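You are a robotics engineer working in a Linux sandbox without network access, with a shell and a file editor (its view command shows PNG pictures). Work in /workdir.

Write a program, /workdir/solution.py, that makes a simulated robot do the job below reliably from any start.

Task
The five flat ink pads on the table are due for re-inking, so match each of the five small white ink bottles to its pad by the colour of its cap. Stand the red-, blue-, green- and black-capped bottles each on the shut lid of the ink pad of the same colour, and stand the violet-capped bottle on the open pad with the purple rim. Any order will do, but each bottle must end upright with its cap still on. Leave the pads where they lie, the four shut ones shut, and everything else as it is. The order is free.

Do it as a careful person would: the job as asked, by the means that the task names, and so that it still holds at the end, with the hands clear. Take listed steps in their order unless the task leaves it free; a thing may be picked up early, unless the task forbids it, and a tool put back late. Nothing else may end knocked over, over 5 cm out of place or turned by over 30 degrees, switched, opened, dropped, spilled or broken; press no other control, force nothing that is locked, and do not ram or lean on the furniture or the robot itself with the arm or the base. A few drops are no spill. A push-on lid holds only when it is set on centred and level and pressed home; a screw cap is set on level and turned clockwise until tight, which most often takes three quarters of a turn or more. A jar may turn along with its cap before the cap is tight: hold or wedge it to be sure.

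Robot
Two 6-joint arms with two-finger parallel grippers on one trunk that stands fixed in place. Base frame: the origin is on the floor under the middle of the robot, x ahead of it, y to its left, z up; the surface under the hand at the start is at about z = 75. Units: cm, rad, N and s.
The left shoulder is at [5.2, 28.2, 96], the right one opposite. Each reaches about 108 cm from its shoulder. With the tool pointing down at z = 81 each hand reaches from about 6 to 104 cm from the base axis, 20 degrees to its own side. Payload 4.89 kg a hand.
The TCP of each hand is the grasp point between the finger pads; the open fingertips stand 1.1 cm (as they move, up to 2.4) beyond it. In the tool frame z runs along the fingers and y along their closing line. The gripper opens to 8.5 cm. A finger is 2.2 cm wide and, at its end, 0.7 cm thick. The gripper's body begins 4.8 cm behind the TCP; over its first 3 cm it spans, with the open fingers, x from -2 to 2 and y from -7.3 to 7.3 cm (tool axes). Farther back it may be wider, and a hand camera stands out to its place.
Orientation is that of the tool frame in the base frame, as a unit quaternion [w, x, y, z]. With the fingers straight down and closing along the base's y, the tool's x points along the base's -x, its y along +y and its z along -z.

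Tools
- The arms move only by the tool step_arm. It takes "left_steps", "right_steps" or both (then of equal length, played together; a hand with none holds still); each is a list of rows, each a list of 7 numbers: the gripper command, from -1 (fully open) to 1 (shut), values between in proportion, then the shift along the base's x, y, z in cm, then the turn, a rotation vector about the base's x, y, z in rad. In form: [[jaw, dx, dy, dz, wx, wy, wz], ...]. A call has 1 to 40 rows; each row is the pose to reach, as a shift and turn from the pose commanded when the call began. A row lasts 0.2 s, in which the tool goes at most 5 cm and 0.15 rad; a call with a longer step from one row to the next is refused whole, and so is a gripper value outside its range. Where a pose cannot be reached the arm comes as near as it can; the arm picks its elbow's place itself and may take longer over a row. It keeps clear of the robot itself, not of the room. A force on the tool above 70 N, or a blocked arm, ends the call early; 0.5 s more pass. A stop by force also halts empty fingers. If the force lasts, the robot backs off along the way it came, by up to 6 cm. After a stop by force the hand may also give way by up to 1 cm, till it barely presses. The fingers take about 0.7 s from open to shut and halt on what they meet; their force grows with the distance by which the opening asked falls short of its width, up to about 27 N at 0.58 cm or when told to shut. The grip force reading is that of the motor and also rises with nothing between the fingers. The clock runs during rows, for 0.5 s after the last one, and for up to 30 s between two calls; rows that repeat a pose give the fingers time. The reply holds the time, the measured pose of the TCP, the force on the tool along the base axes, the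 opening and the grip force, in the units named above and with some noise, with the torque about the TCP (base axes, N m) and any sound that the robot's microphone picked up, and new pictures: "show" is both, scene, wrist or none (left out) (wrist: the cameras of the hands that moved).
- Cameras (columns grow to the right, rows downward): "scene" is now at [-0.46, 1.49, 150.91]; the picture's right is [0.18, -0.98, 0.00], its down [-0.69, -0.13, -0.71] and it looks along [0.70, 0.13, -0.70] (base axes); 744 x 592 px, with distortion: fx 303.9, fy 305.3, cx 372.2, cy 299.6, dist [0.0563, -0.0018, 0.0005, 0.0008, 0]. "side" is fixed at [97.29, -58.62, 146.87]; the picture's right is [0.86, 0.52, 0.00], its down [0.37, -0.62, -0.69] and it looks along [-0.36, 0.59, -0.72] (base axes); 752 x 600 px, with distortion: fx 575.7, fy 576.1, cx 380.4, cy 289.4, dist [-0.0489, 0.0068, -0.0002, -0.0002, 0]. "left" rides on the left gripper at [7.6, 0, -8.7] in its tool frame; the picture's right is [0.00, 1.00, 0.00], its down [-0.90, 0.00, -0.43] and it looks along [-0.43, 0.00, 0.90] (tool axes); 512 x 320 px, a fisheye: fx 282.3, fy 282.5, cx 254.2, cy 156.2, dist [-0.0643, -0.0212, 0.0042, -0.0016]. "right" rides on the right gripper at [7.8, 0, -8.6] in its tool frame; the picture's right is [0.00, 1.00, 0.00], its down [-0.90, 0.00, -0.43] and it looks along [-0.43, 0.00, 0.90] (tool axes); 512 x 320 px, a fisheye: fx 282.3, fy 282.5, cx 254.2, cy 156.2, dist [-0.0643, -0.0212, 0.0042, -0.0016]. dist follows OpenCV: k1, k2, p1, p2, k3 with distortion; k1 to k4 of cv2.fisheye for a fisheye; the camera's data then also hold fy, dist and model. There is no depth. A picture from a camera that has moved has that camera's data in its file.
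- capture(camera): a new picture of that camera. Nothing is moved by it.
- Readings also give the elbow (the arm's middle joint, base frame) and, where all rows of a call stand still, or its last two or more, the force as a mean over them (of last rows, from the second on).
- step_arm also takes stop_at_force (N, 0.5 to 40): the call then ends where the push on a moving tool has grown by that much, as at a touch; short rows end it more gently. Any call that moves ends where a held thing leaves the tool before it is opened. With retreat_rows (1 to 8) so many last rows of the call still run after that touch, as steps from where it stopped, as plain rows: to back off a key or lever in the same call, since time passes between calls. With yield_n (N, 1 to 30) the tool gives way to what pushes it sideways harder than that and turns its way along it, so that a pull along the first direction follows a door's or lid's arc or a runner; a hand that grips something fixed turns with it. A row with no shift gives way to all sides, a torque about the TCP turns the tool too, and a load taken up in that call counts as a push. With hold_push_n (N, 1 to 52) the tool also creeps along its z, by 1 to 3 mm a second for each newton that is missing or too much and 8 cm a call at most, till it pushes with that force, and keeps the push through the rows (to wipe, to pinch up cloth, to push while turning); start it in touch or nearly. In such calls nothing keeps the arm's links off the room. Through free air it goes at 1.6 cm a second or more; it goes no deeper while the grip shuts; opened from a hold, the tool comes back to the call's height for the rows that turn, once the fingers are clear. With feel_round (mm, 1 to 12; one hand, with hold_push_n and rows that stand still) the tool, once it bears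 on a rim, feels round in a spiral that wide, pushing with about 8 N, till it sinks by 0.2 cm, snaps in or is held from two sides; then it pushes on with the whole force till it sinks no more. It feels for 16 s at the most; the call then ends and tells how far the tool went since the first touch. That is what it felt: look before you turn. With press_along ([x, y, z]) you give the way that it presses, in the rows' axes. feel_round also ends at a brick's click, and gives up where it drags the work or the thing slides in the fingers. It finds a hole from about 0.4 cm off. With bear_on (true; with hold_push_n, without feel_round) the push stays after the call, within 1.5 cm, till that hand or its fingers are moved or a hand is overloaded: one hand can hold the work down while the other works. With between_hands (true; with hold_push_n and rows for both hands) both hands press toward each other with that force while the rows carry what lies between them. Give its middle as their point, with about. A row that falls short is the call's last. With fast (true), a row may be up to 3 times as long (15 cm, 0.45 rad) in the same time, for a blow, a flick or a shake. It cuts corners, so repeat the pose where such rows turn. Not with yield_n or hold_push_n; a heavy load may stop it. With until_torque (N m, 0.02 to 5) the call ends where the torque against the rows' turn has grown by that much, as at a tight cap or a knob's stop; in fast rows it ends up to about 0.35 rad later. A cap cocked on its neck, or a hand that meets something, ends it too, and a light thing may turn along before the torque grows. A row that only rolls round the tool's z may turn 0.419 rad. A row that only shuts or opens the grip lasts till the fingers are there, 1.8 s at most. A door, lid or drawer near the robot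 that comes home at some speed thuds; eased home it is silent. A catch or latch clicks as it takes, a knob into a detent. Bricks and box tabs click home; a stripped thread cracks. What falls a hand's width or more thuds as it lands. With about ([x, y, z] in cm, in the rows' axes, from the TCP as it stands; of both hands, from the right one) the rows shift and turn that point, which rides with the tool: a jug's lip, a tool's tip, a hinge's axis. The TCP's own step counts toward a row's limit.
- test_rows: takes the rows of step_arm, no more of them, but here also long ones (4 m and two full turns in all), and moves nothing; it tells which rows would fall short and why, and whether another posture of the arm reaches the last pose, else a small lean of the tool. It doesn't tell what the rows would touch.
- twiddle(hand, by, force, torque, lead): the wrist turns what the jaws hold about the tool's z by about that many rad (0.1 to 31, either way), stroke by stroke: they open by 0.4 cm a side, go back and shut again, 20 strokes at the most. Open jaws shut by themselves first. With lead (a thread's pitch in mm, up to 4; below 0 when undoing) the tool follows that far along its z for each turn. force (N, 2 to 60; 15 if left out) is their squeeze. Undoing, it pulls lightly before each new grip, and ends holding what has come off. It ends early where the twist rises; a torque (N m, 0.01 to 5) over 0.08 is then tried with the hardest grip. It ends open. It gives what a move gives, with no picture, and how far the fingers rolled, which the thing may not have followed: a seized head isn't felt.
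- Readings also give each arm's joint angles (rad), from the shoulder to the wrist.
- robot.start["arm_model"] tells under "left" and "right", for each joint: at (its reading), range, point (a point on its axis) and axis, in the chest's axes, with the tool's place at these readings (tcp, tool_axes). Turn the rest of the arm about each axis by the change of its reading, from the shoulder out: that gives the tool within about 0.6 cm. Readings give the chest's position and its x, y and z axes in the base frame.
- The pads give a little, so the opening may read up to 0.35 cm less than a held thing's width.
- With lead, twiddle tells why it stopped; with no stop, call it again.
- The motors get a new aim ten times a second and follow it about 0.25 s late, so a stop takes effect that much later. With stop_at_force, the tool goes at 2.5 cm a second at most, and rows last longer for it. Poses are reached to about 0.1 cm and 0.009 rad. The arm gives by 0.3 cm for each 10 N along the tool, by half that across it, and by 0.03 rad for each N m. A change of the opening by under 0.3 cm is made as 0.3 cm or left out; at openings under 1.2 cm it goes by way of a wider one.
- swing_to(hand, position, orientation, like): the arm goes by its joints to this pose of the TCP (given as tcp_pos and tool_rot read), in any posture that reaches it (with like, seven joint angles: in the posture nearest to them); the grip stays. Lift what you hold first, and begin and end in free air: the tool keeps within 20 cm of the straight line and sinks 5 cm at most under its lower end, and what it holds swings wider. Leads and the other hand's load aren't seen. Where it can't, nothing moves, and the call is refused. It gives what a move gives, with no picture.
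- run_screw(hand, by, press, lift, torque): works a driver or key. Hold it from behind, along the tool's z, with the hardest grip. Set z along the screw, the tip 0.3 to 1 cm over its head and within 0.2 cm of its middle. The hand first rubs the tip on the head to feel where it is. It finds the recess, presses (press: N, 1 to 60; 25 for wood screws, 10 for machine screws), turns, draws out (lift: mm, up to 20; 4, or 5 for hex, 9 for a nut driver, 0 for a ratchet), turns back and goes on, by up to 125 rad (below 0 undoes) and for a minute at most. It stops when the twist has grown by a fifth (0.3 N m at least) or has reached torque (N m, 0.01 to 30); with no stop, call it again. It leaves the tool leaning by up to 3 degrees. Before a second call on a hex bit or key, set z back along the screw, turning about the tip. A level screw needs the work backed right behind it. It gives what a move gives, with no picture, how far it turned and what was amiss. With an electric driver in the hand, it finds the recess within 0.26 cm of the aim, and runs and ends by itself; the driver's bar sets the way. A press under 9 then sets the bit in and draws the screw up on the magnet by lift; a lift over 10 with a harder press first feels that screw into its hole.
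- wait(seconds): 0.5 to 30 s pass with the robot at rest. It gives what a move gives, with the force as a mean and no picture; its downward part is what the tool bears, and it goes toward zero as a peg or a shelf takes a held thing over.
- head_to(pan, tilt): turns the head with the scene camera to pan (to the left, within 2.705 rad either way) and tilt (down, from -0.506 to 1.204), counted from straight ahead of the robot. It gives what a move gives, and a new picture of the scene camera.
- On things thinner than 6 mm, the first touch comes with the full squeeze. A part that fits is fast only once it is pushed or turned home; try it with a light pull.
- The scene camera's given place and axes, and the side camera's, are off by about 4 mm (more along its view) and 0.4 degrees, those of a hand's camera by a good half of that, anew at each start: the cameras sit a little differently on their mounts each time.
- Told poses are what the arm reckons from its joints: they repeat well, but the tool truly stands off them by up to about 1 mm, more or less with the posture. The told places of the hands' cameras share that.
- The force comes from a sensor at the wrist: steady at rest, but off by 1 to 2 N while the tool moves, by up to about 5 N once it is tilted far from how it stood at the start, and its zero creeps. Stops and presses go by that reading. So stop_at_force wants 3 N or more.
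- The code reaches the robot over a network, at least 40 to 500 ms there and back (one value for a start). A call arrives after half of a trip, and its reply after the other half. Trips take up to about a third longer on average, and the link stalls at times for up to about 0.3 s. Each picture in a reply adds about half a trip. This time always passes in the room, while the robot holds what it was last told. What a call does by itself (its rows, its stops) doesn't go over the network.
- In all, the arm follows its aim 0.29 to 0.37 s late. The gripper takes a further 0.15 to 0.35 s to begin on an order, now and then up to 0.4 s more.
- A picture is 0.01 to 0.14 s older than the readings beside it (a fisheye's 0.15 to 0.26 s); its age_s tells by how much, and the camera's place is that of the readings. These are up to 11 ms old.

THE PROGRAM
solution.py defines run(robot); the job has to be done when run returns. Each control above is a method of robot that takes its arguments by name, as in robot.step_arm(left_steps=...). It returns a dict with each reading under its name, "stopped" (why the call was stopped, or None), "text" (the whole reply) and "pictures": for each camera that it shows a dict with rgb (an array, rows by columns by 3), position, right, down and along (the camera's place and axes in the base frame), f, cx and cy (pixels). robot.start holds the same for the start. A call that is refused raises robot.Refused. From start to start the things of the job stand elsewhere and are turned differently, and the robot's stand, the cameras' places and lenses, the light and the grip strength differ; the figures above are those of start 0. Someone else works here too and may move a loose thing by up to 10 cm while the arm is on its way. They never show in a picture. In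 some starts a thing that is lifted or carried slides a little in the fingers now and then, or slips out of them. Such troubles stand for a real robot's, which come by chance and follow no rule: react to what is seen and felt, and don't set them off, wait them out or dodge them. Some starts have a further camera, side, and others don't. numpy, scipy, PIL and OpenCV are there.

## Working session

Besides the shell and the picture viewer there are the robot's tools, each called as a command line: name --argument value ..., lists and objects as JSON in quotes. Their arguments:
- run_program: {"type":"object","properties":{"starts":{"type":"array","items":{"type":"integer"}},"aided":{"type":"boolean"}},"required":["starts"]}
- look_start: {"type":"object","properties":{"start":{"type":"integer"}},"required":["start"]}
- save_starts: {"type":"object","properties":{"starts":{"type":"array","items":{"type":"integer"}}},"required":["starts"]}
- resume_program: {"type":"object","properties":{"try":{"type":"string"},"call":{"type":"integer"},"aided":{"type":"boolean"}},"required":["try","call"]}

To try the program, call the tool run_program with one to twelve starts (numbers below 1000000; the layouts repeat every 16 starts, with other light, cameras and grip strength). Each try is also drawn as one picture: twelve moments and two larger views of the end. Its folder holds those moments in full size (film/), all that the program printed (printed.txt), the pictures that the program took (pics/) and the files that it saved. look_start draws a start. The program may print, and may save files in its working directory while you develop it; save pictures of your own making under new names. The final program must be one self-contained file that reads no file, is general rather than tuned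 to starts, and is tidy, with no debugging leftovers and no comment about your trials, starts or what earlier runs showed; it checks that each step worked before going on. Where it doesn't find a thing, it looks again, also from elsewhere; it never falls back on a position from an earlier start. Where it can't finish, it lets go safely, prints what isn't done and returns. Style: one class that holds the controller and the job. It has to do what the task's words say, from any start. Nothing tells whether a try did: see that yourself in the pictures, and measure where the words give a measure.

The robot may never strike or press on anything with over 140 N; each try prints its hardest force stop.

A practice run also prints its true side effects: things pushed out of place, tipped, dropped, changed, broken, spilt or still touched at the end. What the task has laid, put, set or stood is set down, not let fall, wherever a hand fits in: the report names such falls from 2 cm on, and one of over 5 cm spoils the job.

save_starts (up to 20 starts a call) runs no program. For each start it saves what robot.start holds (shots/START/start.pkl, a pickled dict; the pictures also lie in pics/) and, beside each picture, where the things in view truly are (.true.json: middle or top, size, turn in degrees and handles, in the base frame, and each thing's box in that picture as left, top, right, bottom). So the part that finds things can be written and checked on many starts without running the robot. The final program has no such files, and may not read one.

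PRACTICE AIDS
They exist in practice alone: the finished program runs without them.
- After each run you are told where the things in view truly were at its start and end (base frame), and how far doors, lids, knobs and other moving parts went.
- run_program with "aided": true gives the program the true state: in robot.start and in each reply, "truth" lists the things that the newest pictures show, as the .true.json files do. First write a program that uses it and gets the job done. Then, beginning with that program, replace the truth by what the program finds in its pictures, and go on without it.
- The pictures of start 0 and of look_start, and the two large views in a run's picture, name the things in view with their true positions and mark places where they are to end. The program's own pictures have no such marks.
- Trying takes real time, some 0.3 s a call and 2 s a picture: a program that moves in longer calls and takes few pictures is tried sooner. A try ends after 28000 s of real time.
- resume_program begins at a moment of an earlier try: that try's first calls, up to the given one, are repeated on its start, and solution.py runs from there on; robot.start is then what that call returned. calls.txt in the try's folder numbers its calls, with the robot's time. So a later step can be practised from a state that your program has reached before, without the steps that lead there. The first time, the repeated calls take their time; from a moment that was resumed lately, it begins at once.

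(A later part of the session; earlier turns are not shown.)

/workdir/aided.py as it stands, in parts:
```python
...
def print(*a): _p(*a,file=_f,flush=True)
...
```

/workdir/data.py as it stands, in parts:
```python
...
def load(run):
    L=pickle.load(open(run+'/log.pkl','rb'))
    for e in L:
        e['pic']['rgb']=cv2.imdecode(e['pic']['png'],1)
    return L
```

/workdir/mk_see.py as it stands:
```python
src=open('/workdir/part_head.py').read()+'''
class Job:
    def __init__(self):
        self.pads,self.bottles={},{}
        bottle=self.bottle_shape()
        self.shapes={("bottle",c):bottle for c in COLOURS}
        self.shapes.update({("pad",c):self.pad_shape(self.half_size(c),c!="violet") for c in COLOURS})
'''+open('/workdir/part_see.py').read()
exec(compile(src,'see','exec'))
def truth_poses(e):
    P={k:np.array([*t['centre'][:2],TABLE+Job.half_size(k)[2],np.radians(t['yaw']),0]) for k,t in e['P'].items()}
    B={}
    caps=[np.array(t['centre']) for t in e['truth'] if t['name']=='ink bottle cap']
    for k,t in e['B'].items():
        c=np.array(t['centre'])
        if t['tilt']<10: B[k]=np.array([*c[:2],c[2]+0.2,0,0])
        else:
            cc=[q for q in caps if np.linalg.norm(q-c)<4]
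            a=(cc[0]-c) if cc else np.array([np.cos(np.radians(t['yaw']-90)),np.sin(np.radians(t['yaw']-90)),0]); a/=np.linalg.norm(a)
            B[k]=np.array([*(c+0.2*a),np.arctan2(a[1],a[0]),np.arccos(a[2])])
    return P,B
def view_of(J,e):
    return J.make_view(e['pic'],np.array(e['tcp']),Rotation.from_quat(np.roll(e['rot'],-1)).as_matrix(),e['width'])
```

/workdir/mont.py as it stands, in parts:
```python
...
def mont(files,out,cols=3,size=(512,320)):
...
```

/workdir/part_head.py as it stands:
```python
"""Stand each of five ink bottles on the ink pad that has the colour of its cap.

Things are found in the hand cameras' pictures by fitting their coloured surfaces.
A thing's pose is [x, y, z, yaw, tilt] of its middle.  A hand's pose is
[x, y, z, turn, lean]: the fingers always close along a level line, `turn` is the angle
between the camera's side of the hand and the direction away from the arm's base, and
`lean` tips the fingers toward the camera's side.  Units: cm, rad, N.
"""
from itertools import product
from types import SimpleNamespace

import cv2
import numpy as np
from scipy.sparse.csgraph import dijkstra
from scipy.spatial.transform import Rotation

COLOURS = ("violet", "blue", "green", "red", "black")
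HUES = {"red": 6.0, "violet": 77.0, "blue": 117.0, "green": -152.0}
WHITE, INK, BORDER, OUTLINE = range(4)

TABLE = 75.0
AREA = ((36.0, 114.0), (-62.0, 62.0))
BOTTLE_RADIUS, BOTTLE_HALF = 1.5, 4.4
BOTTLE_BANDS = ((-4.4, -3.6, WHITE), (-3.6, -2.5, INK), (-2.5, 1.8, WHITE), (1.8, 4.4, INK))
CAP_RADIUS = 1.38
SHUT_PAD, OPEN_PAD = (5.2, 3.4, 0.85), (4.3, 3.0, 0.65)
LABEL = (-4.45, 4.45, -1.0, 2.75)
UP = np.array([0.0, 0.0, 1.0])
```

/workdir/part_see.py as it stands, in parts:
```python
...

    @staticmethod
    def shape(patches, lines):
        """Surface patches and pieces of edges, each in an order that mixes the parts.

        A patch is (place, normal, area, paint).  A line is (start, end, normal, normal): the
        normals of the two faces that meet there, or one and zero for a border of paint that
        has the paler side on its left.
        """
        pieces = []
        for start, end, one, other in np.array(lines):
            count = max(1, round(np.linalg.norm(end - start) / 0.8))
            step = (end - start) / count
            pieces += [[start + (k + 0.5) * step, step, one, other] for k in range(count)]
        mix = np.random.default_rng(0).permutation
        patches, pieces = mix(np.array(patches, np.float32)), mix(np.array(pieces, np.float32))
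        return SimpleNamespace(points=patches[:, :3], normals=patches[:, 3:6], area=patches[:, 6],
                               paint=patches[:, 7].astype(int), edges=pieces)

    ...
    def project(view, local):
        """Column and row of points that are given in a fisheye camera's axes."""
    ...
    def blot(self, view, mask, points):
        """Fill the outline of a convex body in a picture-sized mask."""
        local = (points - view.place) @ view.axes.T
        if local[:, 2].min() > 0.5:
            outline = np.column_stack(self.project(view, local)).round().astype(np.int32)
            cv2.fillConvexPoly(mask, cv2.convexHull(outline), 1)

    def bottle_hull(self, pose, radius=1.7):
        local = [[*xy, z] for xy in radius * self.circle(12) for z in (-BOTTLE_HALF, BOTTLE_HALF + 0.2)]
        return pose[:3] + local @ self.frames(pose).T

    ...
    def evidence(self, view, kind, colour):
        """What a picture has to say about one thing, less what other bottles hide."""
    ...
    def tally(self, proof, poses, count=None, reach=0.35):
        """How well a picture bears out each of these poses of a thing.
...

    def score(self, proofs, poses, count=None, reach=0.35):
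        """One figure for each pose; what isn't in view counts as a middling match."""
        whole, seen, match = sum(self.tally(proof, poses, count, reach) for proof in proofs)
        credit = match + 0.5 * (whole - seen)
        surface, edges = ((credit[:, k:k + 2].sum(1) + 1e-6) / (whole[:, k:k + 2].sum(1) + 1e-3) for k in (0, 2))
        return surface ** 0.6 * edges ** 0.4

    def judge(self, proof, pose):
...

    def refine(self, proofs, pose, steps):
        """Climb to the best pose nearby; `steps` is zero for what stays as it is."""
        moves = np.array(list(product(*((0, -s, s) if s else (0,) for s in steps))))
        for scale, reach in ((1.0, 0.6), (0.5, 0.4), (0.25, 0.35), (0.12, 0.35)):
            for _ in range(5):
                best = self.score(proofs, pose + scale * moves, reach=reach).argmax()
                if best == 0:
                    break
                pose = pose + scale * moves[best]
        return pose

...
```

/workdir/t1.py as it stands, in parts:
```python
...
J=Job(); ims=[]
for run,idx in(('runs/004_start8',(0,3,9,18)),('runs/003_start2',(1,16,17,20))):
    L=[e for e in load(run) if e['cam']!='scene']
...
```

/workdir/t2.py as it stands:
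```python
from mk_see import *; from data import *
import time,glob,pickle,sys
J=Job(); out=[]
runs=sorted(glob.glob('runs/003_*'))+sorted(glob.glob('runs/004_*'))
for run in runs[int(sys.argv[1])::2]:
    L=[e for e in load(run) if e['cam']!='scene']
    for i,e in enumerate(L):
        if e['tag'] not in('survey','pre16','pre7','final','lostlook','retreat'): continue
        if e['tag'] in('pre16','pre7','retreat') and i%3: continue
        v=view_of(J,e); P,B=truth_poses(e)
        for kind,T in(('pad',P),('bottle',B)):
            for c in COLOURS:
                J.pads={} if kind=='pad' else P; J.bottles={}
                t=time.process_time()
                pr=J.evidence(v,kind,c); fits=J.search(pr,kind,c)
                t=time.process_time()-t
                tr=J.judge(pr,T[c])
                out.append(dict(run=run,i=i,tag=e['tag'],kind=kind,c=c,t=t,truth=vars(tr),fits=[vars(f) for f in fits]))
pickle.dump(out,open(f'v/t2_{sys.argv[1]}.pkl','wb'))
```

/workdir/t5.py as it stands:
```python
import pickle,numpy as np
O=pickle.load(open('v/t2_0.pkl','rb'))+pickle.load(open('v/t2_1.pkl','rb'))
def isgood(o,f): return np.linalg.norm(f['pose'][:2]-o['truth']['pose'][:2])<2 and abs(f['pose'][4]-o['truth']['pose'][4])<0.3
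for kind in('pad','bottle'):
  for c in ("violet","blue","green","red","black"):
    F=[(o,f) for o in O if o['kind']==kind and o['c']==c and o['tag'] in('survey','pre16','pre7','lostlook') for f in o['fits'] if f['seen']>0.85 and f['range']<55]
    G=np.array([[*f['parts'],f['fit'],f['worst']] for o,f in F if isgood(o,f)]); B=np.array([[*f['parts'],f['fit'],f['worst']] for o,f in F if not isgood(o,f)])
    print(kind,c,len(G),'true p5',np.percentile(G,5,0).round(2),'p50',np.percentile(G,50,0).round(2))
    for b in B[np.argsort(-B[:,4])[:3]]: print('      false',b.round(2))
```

View /workdir/v/a.png

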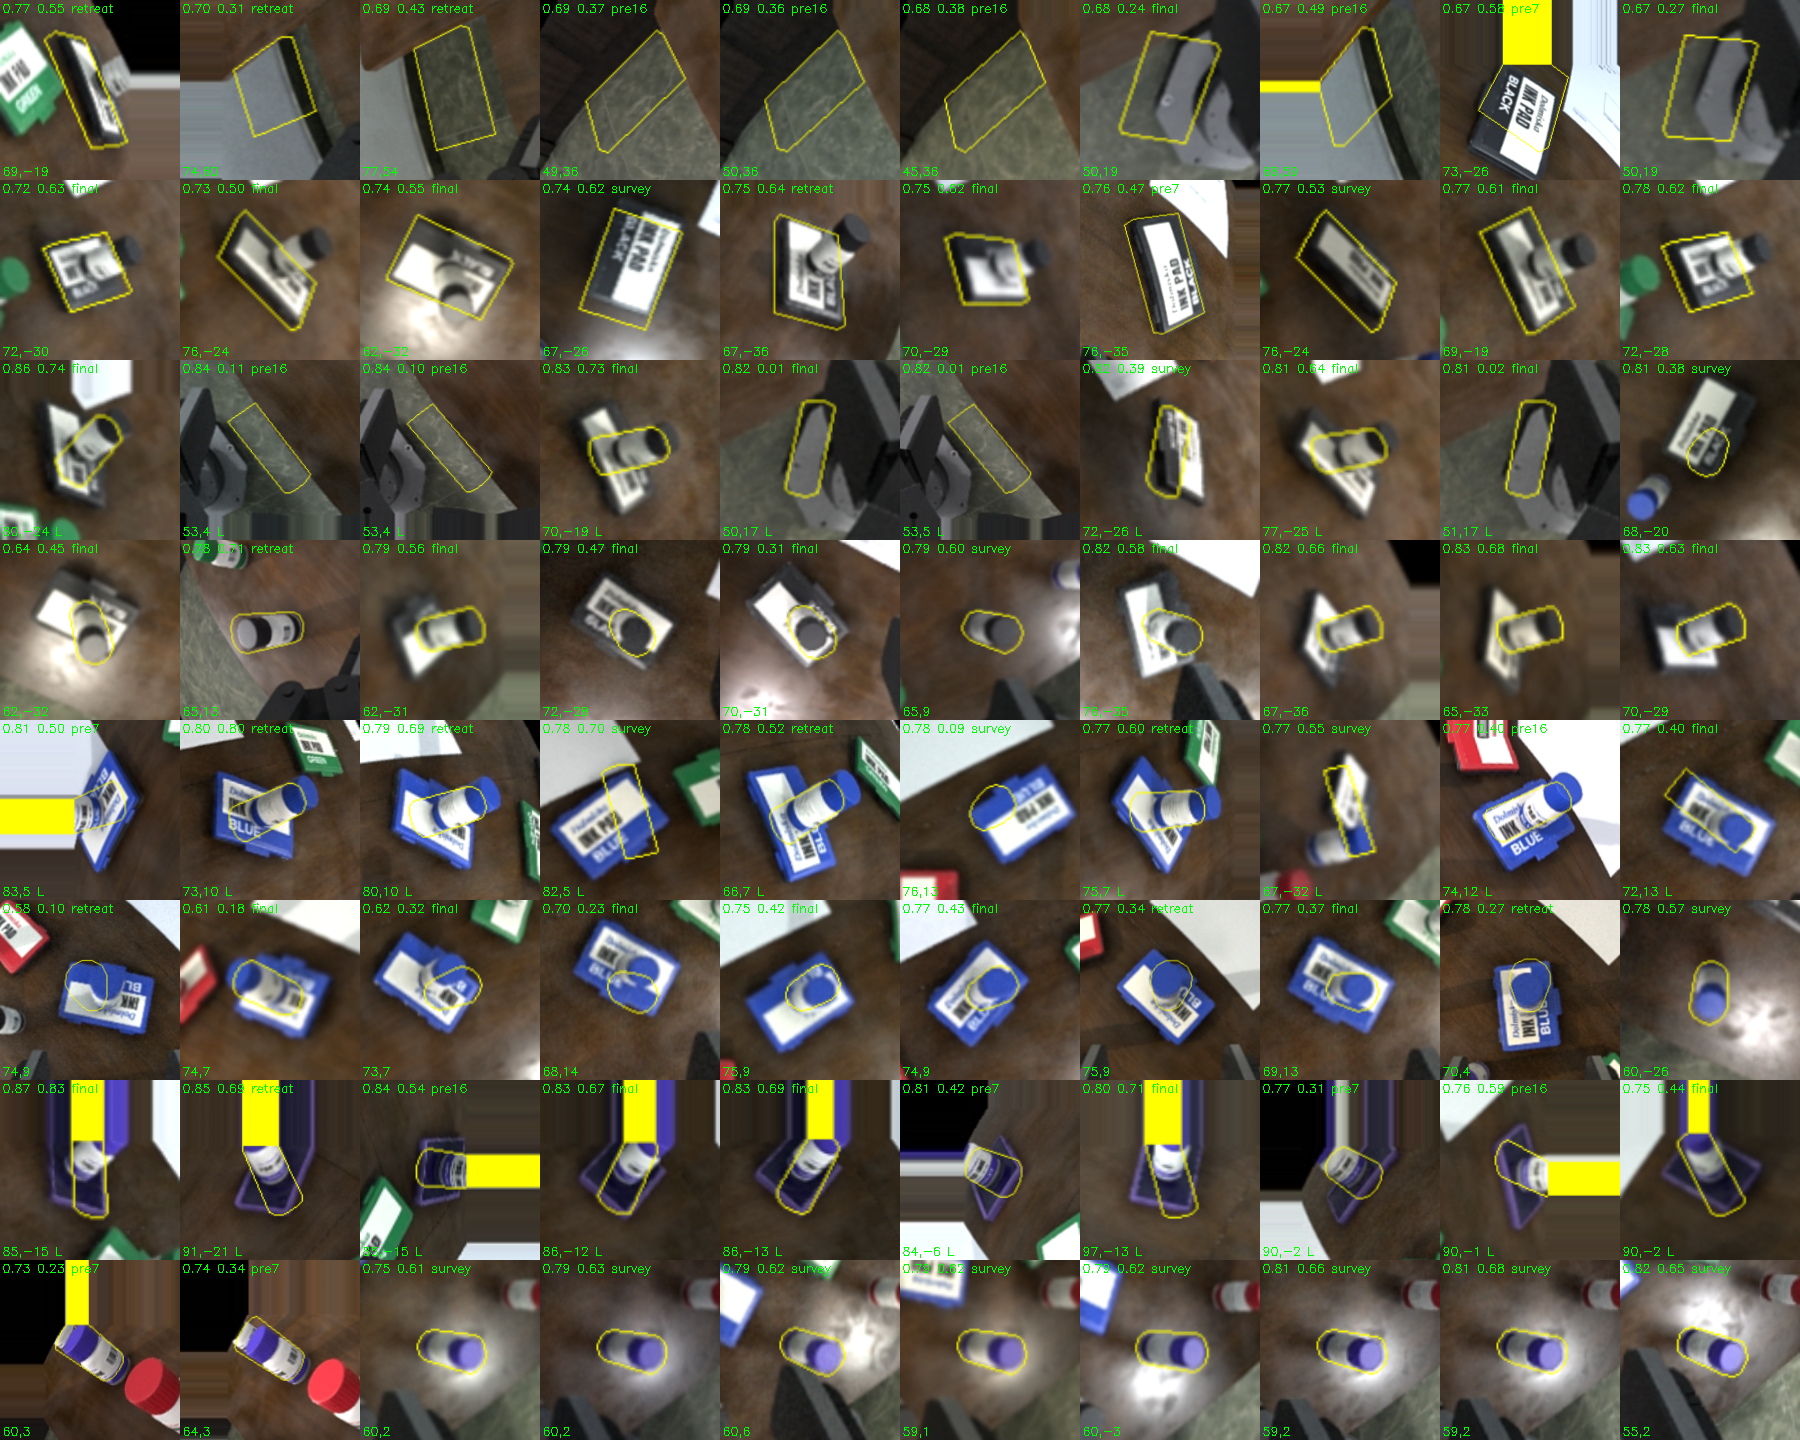

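```bash
cd /workdir && cat > t6.py <<'E'
from mk_see import *; from data import *; from mont import mont
import glob
J=Job(); ims=[]; prof=[]
for run in sorted(glob.glob('runs/004_*')):
    L=[e for e in load(run) if e['cam']!='scene']
    for i,e in enumerate(L):
        P,B=truth_poses(e); v=None
        for c,b in B.items():
            if c==e['held'] or b[4]: continue
            d=np.array(e['pic']['position'])-b[:3]; r=np.linalg.norm(d)
            if r>24 or d[2]/r>0.8: continue
            v=v or view_of(J,e); J.pads=P; J.bottles={}
            pr=J.evidence(v,'bottle',c); f=J.judge(pr,b)
            if f.seen<0.99: continue
            ph=np.arctan2(d[1],d[0]); zs=np.arange(5.2,-5.2,-0.05); a=np.linspace(-1.2,1.2,60)+ph
            pts=np.stack(np.broadcast_arrays(1.5*np.cos(a)[None],1.5*np.sin(a)[None],zs[:,None]),-1)+b[:3]
            u,w=J.project(v,(pts-v.place)@v.axes.T)
            im=cv2.remap(e['pic']['rgb'][...,::-1],u.astype(np.float32),w.astype(np.float32),cv2.INTER_LINEAR)
            prof.append(np.log(im[:,15:45].min(2).mean(1)+6)); ims.append(np.clip(im*1.3,0,255).astype(np.uint8))
print(len(ims)); p=np.median(prof,0)
for z,q in list(zip(zs,p))[::4]: print('%.1f:%.2f'%(z,q),end=' ')
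mont(ims[:40],'v/a.png',20,(80,300))
E
python t6.py
```

```text
35
5.2:3.87 5.0:3.86 4.8:3.84 4.6:3.82 4.4:3.64 4.2:3.49 4.0:3.44 3.8:3.43 3.6:3.40 3.4:3.27 3.2:3.28 3.0:3.29 2.8:3.36 2.6:3.42 2.4:3.52 2.2:3.61 2.0:4.52 1.8:4.77 1.6:4.83 1.4:4.92 1.2:4.91 1.0:4.87 0.8:4.94 0.6:4.94 0.4:4.96 0.2:4.89 0.0:4.90 -0.2:4.87 -0.4:4.86 -0.6:4.77 -0.8:4.78 -1.0:4.68 -1.2:4.68 -1.4:4.71 -1.6:4.86 -1.8:4.86 -2.0:4.77 -2.2:4.72 -2.4:4.54 -2.6:4.43 -2.8:4.11 -3.0:4.14 -3.2:4.15 -3.4:4.11 -3.6:4.15 -3.8:4.27 -4.0:4.24 -4.2:4.48 -4.4:4.65 -4.6:4.58 -4.8:4.51 -5.0:4.53 
```

View /workdir/v/a.png

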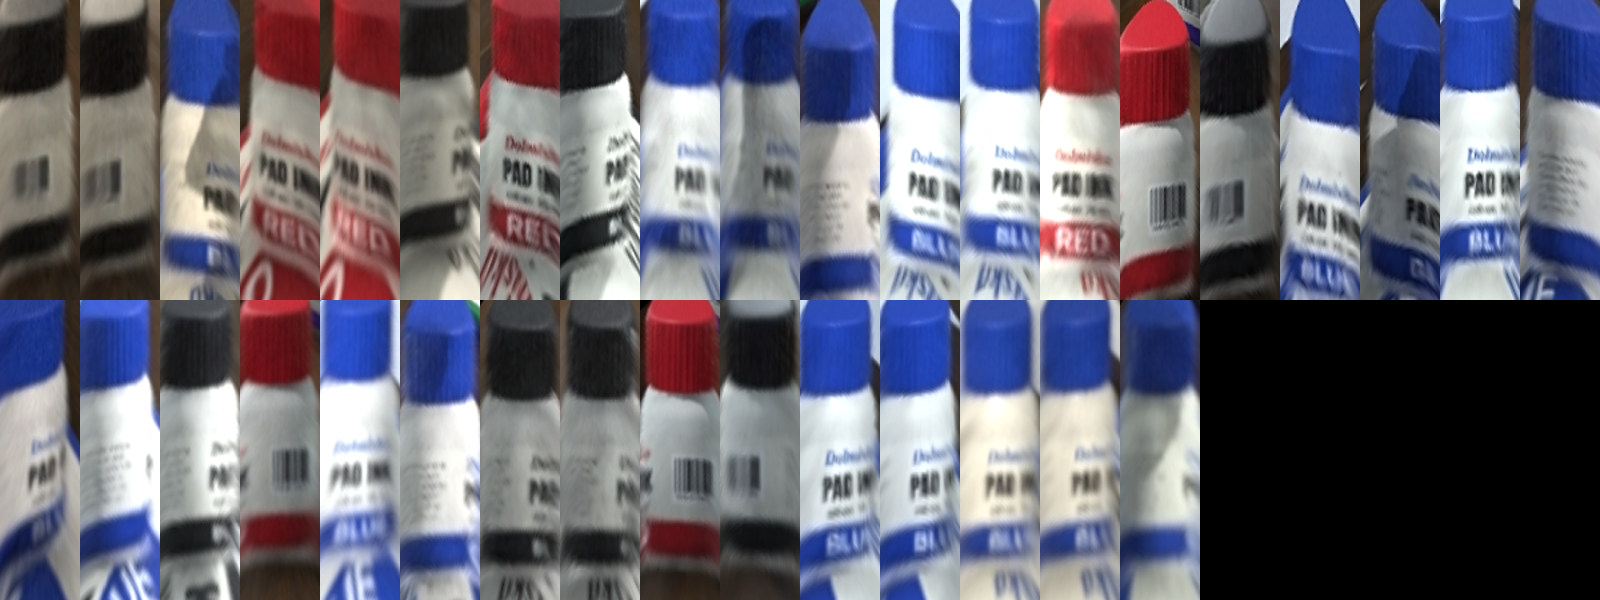

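```bash
cd /workdir && python - <<'E'
s=open('/workdir/part_head.py').read()
s=s.replace("((-4.4, -3.6, WHITE), (-3.6, -2.5, INK), (-2.5, 1.8, WHITE), (1.8, 4.4, INK))","((-4.4, -2.7, INK), (-2.7, 1.95, WHITE), (1.95, 4.4, INK))")
open('/workdir/part_head.py','w').write(s)
s=open('/workdir/part_see.py').read()
a=s.index("    def score(self"); b=s.index("    def refine(self")
s=s[:a]+'''    @staticmethod
    def blend(match, amount):
        """One figure from the four cues; a cue of which little shows counts as a fair match."""
        return ((match + 0.3) / (amount + 0.4)).prod(-1) ** 0.25

    def score(self, proofs, poses, count=None, reach=0.35):
        """One figure for each pose; what isn't in view counts as a middling match."""
        whole, seen, match = sum(self.tally(proof, poses, count, reach) for proof in proofs)
        return self.blend(match + 0.6 * (whole - seen), whole)

    def judge(self, proof, pose):
        whole, seen, match = self.tally(proof, [pose])[:, 0]
        return SimpleNamespace(pose=pose, fit=self.blend(match, seen), seen=seen[:2].sum() / whole[:2].sum(),
                               worst=((match + 0.3) / (seen + 0.4)).min(), parts=(match + 0.3) / (seen + 0.4), amounts=seen,
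                               range=np.linalg.norm(pose[:3] - proof.view.place))

'''+s[b:]
open('/workdir/part_see.py','w').write(s)
E
export OMP_NUM_THREADS=1 OPENBLAS_NUM_THREADS=1; time (python t2.py 0 & python t2.py 1; wait); python t3.py; python t5.py
```

```text
1480 0.22039809942837815 0.9400790119999982
pad violet missed 0 of 69 err [0.56 1.26 1.98]
pad blue missed 1 of 119 err [0.39 1.05 2.  ]
pad green missed 0 of 97 err [0.4  1.14 1.87]
pad red missed 0 of 59 err [0.37 1.3  1.97]
pad black missed 0 of 47 err [0.38 1.05 1.75]
bottle violet missed 0 of 71 err [0.4  0.76 1.66]
bottle blue missed 0 of 118 err [0.26 0.76 1.75]
bottle green missed 0 of 87 err [0.35 0.73 1.25]
bottle red missed 0 of 93 err [0.3  0.68 1.2 ]
bottle black missed 1 of 76 err [0.34 0.81 1.05]
pad violet 67 true p5 [0.75 0.8  0.75 0.7  0.74 0.68] p50 [0.75 1.   0.75 0.99 0.86 0.75]
      false [0.75 0.65 0.75 0.96 0.77 0.65]
      false [0.75 0.82 0.75 0.64 0.74 0.64]
      false [0.75 0.69 0.75 0.71 0.72 0.69]
pad blue 86 true p5 [0.77 0.46 0.57 0.6  0.61 0.43] p50 [0.99 0.82 0.87 0.93 0.89 0.78]
      false [0.83 0.51 0.68 0.54 0.63 0.51]
      false [0.99 0.39 0.69 0.4  0.57 0.39]
      false [0.96 0.46 0.51 0.45 0.56 0.45]
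pad green 81 true p5 [0.81 0.47 0.75 0.65 0.65 0.47] p50 [0.99 0.86 0.95 0.95 0.94 0.86]
      false [0.77 0.51 0.56 0.63 0.61 0.51]
      false [0.8  0.42 0.51 0.6  0.57 0.42]
      false [0.89 0.39 0.48 0.56 0.55 0.39]
pad red 37 true p5 [0.98 0.82 0.85 0.85 0.88 0.77] p50 [0.99 0.96 0.93 0.93 0.95 0.92]
      false [0.98 0.48 0.93 0.58 0.71 0.48]
      false [0.72 0.36 0.61 0.62 0.56 0.36]
      false [0.73 0.43 0.51 0.54 0.54 0.43]
pad black 32 true p5 [0.99 0.74 0.95 0.58 0.81 0.58] p50 [0.99 0.88 0.99 0.86 0.93 0.84]
      false [0.98 0.68 0.52 0.54 0.66 0.52]
      false [0.99 0.54 0.32 0.49 0.54 0.32]
      false [0.97 0.47 0.35 0.46 0.52 0.35]
bottle violet 46 true p5 [0.95 0.64 0.91 0.8  0.83 0.64] p50 [0.98 0.81 0.94 0.99 0.93 0.81]
      false [0.91 0.67 0.73 0.83 0.78 0.67]
      false [0.89 0.66 0.7  0.9  0.78 0.66]
      false [0.88 0.58 0.97 0.75 0.78 0.58]
bottle blue 79 true p5 [0.75 0.7  0.75 0.81 0.83 0.7 ] p50 [0.75 0.88 0.75 0.99 0.86 0.75]
      false [0.93 0.7  0.82 0.8  0.81 0.7 ]
      false [0.91 0.68 0.91 0.75 0.81 0.68]
      false [0.92 0.72 0.93 0.68 0.8  0.68]
bottle green 29 true p5 [0.94 0.73 0.84 0.99 0.9  0.73] p50 [0.97 0.8  0.93 0.99 0.91 0.8 ]
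      false [0.75 0.86 0.75 0.83 0.8  0.75]
      false [0.73 0.82 0.74 0.9  0.8  0.73]
      false [0.91 0.55 0.9  0.88 0.79 0.55]
bottle red 75 true p5 [0.75 0.83 0.75 0.88 0.85 0.75] p50 [0.89 0.92 0.88 0.99 0.86 0.75]
      false [0.83 0.84 0.83 0.79 0.82 0.79]
      false [0.75 0.92 0.75 0.84 0.81 0.75]
      false [0.82 0.84 0.83 0.75 0.81 0.75]
bottle black 30 true p5 [0.93 0.89 0.85 0.74 0.89 0.74] p50 [0.95 0.95 0.91 0.92 0.92 0.85]
      false [0.91 0.73 0.76 0.86 0.81 0.73]
      false [0.99 0.74 0.79 0.67 0.79 0.67]
      false [0.85 0.64 0.92 0.75 0.78 0.64]
real	2m50.673s
user	5m20.454s
sys	0m13.594s
```

View /workdir/v/a.png

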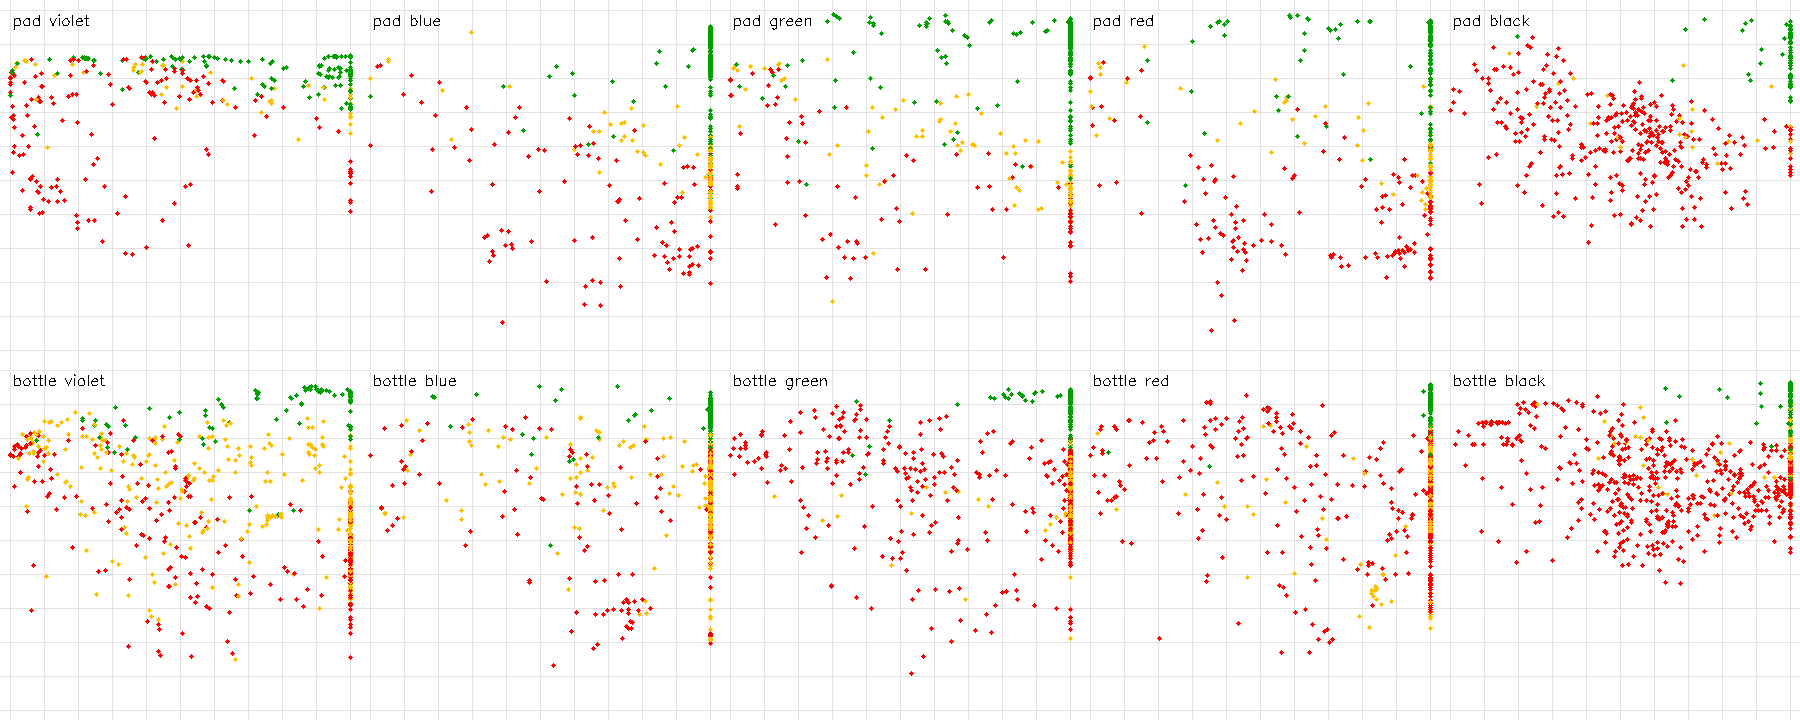

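```bash
cd /workdir && python - <<'E'
import glob,re,pickle
for run in sorted(glob.glob('runs/00[34]_*')):
    blocks=open(run+'/out.txt').read().split('== ')[1:]
    for b in blocks:
        H=re.findall(r'held (\S+) (\S+) \[\s*(\S+)\s+(\S+)\s+(\S+)\s*\] tilt (\S+) w (\S+)',b)
        if any(abs(float(h[4]))>0.5 for h in H) or 'LOST' in b:
            print(run[5:],b.split('\n')[0],' | '.join(f'{h[0]} t{h[1]} dz{h[4]} w{h[6]}' for h in H), 'LOST' if 'LOST' in b else '')
s=pickle.load(open('shots/0/start.pkl','rb'))
m=s['arm_model']['right']; print({k:(v if k!='joints' else v[:2]) for k,v in m.items()} if isinstance(m,dict) else m)
print([k for k in s])
E
```

```text
Traceback (most recent call last):
  File "<stdin>", line 3, in <module>
FileNotFoundError: [Errno 2] No such file or directory: 'runs/003_start0/out.txt'
```

View /workdir/start0/pics/000_side.png

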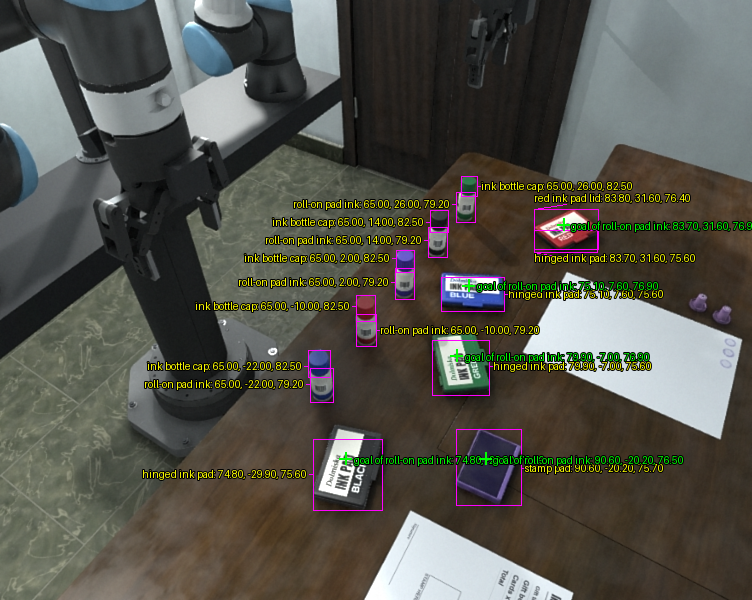

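```bash
cd /workdir && ls runs runs/004_start8 | head -40 && python - <<'E'
import glob,re,pickle,os
for run in sorted(glob.glob('runs/00[34]_*')):
    f=run+'/out.txt' if os.path.exists(run+'/out.txt') else run+'/printed.txt'
    blocks=open(f).read().split('== ')[1:]
    for b in blocks:
        H=re.findall(r'held (\S+) (\S+) \[\s*(\S+)\s+(\S+)\s+(\S+?)\s*\] tilt (\S+) w (\S+)',b)
        if any(abs(float(h[4]))>0.5 for h in H) or 'LOST' in b:
            print(run[5:],b.split('\n')[0],' | '.join(f'{h[0]} t{h[1]} dz{h[4]} w{h[6]}' for h in H), 'LOST' if 'LOST' in b else '')
s=pickle.load(open('shots/0/start.pkl','rb'))
m=s['arm_model']['right']; print(str(m)[:500])
print([k for k in s])
E
```

```text
runs:
002_start0
003_start0
003_start1
003_start2
003_start3
004_start10
004_start11
004_start12
004_start13
004_start14
004_start15
004_start4
004_start5
004_start6
004_start7
004_start8
004_start9

runs/004_start8:
calls.txt
film.png
log.pkl
out.txt
printed.txt
solution.py
003_start1 violet right grip t57.8 dz-0.11 w2.96 | lift4 t59.3 dz-1.89 w2.92 | lift13 t61.3 dz-1.94 w2.92 | carry t64.8 dz-2.18 w2.92 | over t66.5 dz-2.23 w2.92 | low t68.4 dz-2.19 w2.92 | set t70.2 dz-2.25 w2.92 | open t72.0 dz-2.25 w6.4 
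003_start1 red left grip t122.8 dz-0.1 w2.96 | lift4 t124.3 dz-4.25 w2.66 | lift13 t126.4 dz-4.25 w2.66 | carry t130.4 dz-4.33 w2.66 | over t132.1 dz-4.38 w2.66 | low t134.0 dz-4.25 w2.66 | set t135.5 dz-4.13 w2.66 | open t137.4 dz-4.06 w6.4 
003_start1 green left grip t150.2 dz-1.99 w2.96 | lift4 t151.7 dz-2.72 w2.92 | lift13 t153.8 dz-2.64 w2.92 | carry t157.2 dz-14.71 w0.0 | lostup t161.8 dz-22.76 w8.51 | grip t172.8 dz-2.03 w2.92 | lift4 t174.3 dz-1.97 w2.92 | lift13 t176.3 dz-1.99 w2.92 | carry t178.0 dz-2. w2.92 | over t179.7 dz-2. w2.92 | low t181.6 dz-1.97 w2.92 | set t184.8 dz-1.96 w2.92 | open t186.7 dz-1.96 w6.4 LOST
003_start2 green left grip t163.2 dz-0.1 w2.99 | lift4 t164.8 dz-0.13 w2.99 | lift13 t167.1 dz-0.11 w2.99 | carry t169.2 dz-15.67 w0.0 | lostup t174.1 dz-23.53 w8.51 LOST
004_start4 black right grip t84.6 dz-0.13 w2.96 | lift6.7 t86.3 dz-0.79 w2.93 | carry t89.5 dz-0.71 w2.93 | carry t93.0 dz-0.73 w2.93 | over t94.6 dz-0.78 w2.93 | set t99.5 dz-0.74 w2.93 | open t101.5 dz-0.74 w6.4 
004_start8 blue right grip t26.2 dz-0.1 w2.95 | lift6.7 t27.7 dz-1.48 w2.92 | carry t29.8 dz-1.58 w2.92 | carry t32.4 dz-1.98 w2.92 | over t33.8 dz-2.01 w2.92 | set t37.4 dz-1.98 w2.92 | open t39.2 dz-1.98 w6.45 
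004_start8 black right grip t78.1 dz-0.1 w2.95 | lift6.7 t79.7 dz-0.07 w2.95 | carry t82.6 dz-0.52 w2.92 | carry t85.3 dz-0.43 w2.92 | over t86.7 dz-0.49 w2.92 | set t91.7 dz-0.44 w2.92 | open t93.5 dz-0.44 w6.4 
004_start8 red left grip t112.0 dz-0.14 w2.95 | lift6.7 t113.5 dz-0.52 w2.92 | carry t116.1 dz-9.49 w0.0 | lostup t120.7 dz-23.49 w8.53 LOST
004_start8 green left grip t134.5 dz-0.08 w3.0 | lift6.7 t136.1 dz-1.9 w2.92 | carry t138.8 dz-1.91 w2.92 | carry t140.7 dz-1.87 w2.92 | over t142.1 dz-1.84 w2.92 | set t145.9 dz-1.8 w2.92 | open t147.7 dz-1.81 w6.45 
{'at': [-0.03089, 0.00733, 0.0, 1.77343, 1.78303, 1.57132, -0.03246], 'range': [[-2.96706, 2.96706], [-1.65806, 1.95477], [0.0, 0.0], [0.03491, 2.86234], [-1.15192, 4.76475], [-2.96706, 2.96706], [-3.05433, 3.05433]], 'point': [[6.0, -42.0, 0.0], [6.43, -28.21, 0.0], [6.43, -28.21, 0.0], [6.34, -41.31, 42.5], [44.66, -42.49, 34.33], [45.05, -29.8, 34.33], [55.07, -30.11, 24.35]], 'axis': [[0.0, 0.0, 1.0], [0.0308, 0.9995, 0.0], [0.0, 0.0, 0.0], [0.0308, 0.9995, 0.0], [-0.0308, -0.9995, 0.0], [-0
['stopped', 'text', 'time_s', 'left_tcp_pos', 'left_tool_rot', 'left_contact_force', 'left_torque', 'left_grip_width', 'left_grip_force', 'left_joint angles', 'left_elbow', 'right_tcp_pos', 'right_tool_rot', 'right_contact_force', 'right_torque', 'right_grip_width', 'right_grip_force', 'right_joint angles', 'right_elbow', 'chest position', 'chest axes', 'head pan, tilt', 'pictures', 'arm_model']
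```

```bash
cd /workdir && cat > t7.py <<'E'
from mk_see import *; from data import *; from mont import mont
import glob,sys
J=Job(); R=[]; ims=[]
for run in ['runs/003_start1','runs/003_start2','runs/004_start8','runs/004_start4','runs/004_start5','runs/004_start9']:
    L=[e for e in load(run) if e['cam']!='scene']
    for i,e in enumerate(L):
        c=e['held']
        if not c or e['width']<2.3 or e['width']>3.2 or e['tag']=='set': continue
        P,B=truth_poses(e); v=view_of(J,e); J.pads=P; J.bottles={}
        T=Rotation.from_quat(np.roll(e['rot'],-1)).as_matrix(); yaw=np.arctan2(T[0,1],-T[1,1]); d=np.array([np.cos(yaw),np.sin(yaw),0])
        row=[B[c][2]-e['tcp'][2],(B[c][:3]-e['tcp'])@d,c=='black']
        for masked in(1,0):
            pr=J.evidence(v,'bottle',c)
            if not masked:
                h=np.zeros_like(v.hidden); h[[0,-1]]=1; pr.seen=1.0-h.ravel()
            S=np.array([[*(np.array(e['tcp'])-[0,0,dz]+dx*d),yaw,0] for dz in np.arange(-0.5,6.1,0.5) for dx in(-1,-.5,0,.5,1)])
            p=S[J.score([pr],S,None,0.5).argmax()]
            p=J.refine([pr],p,[0.3,0.3,0.4,0,0.08]); f=J.judge(pr,p)
            row+=[p[2]-B[c][2],(p[:3]-B[c][:3])@d,p[4],f.fit]
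        R.append(row)
        if abs(row[7])>0.6 or len(R)%12==0:
            im=np.clip(e['pic']['rgb'][...,::-1]*1.5,0,255).astype(np.uint8); m=np.zeros_like(v.hidden); J.blot(v,m,J.bottle_hull(p,1.45))
            cs,_=cv2.findContours(m,cv2.RETR_LIST,cv2.CHAIN_APPROX_NONE); cv2.drawContours(im,cs,-1,(0,255,255),1)
            im=im[100:,145:365].copy(); cv2.putText(im,'%.1f err %.1f %.2f'%(row[0],row[7],row[9]),(2,12),0,0.45,(0,255,0)); ims.append(im)
R=np.array(R,float); np.set_printoptions(precision=2,suppress=True)
for name,m in(('colour',R[:,2]==0),('black',R[:,2]==1),('slid',R[:,0]<-1)):
    print(name,m.sum()); print(np.percentile(R[m][:,3:],[0,10,50,90,100],0))
mont(ims[:24],'v/a.png',8,(220,220))
E
python t7.py
```

```text
colour 78
[[-6.18 -1.86 -0.13  0.81 -4.44 -2.3  -0.12  0.85]
 [-5.33 -0.88 -0.1   0.85 -3.38 -1.73 -0.07  0.86]
 [-3.97 -0.4  -0.06  0.89 -1.91 -0.56  0.07  0.86]
 [-2.82 -0.19  0.07  0.93 -0.99 -0.12  0.31  0.92]
 [-1.77  0.13  0.28  0.94 -0.2   0.01  0.34  0.94]]
black 20
[[-5.52 -0.85 -0.13  0.8  -3.36 -0.61 -0.26  0.8 ]
 [-5.38 -0.72 -0.12  0.83 -2.53 -0.49 -0.12  0.82]
 [-4.59 -0.54 -0.07  0.87 -1.65 -0.2  -0.04  0.87]
 [-3.29 -0.3  -0.04  0.94 -0.32  0.71  0.06  0.91]
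 [-2.67 -0.14  0.09  0.94 -0.07  0.97  0.08  0.92]]
slid 20
[[-5.55 -0.95 -0.1   0.81 -4.44 -1.73 -0.08  0.86]
 [-4.94 -0.54 -0.1   0.85 -4.12 -1.73 -0.08  0.86]
 [-3.61 -0.32 -0.05  0.88 -3.09 -0.41  0.07  0.86]
 [-2.81 -0.18  0.06  0.92 -0.95 -0.22  0.24  0.89]
 [-2.46 -0.02  0.12  0.94 -0.75  0.01  0.26  0.94]]
```

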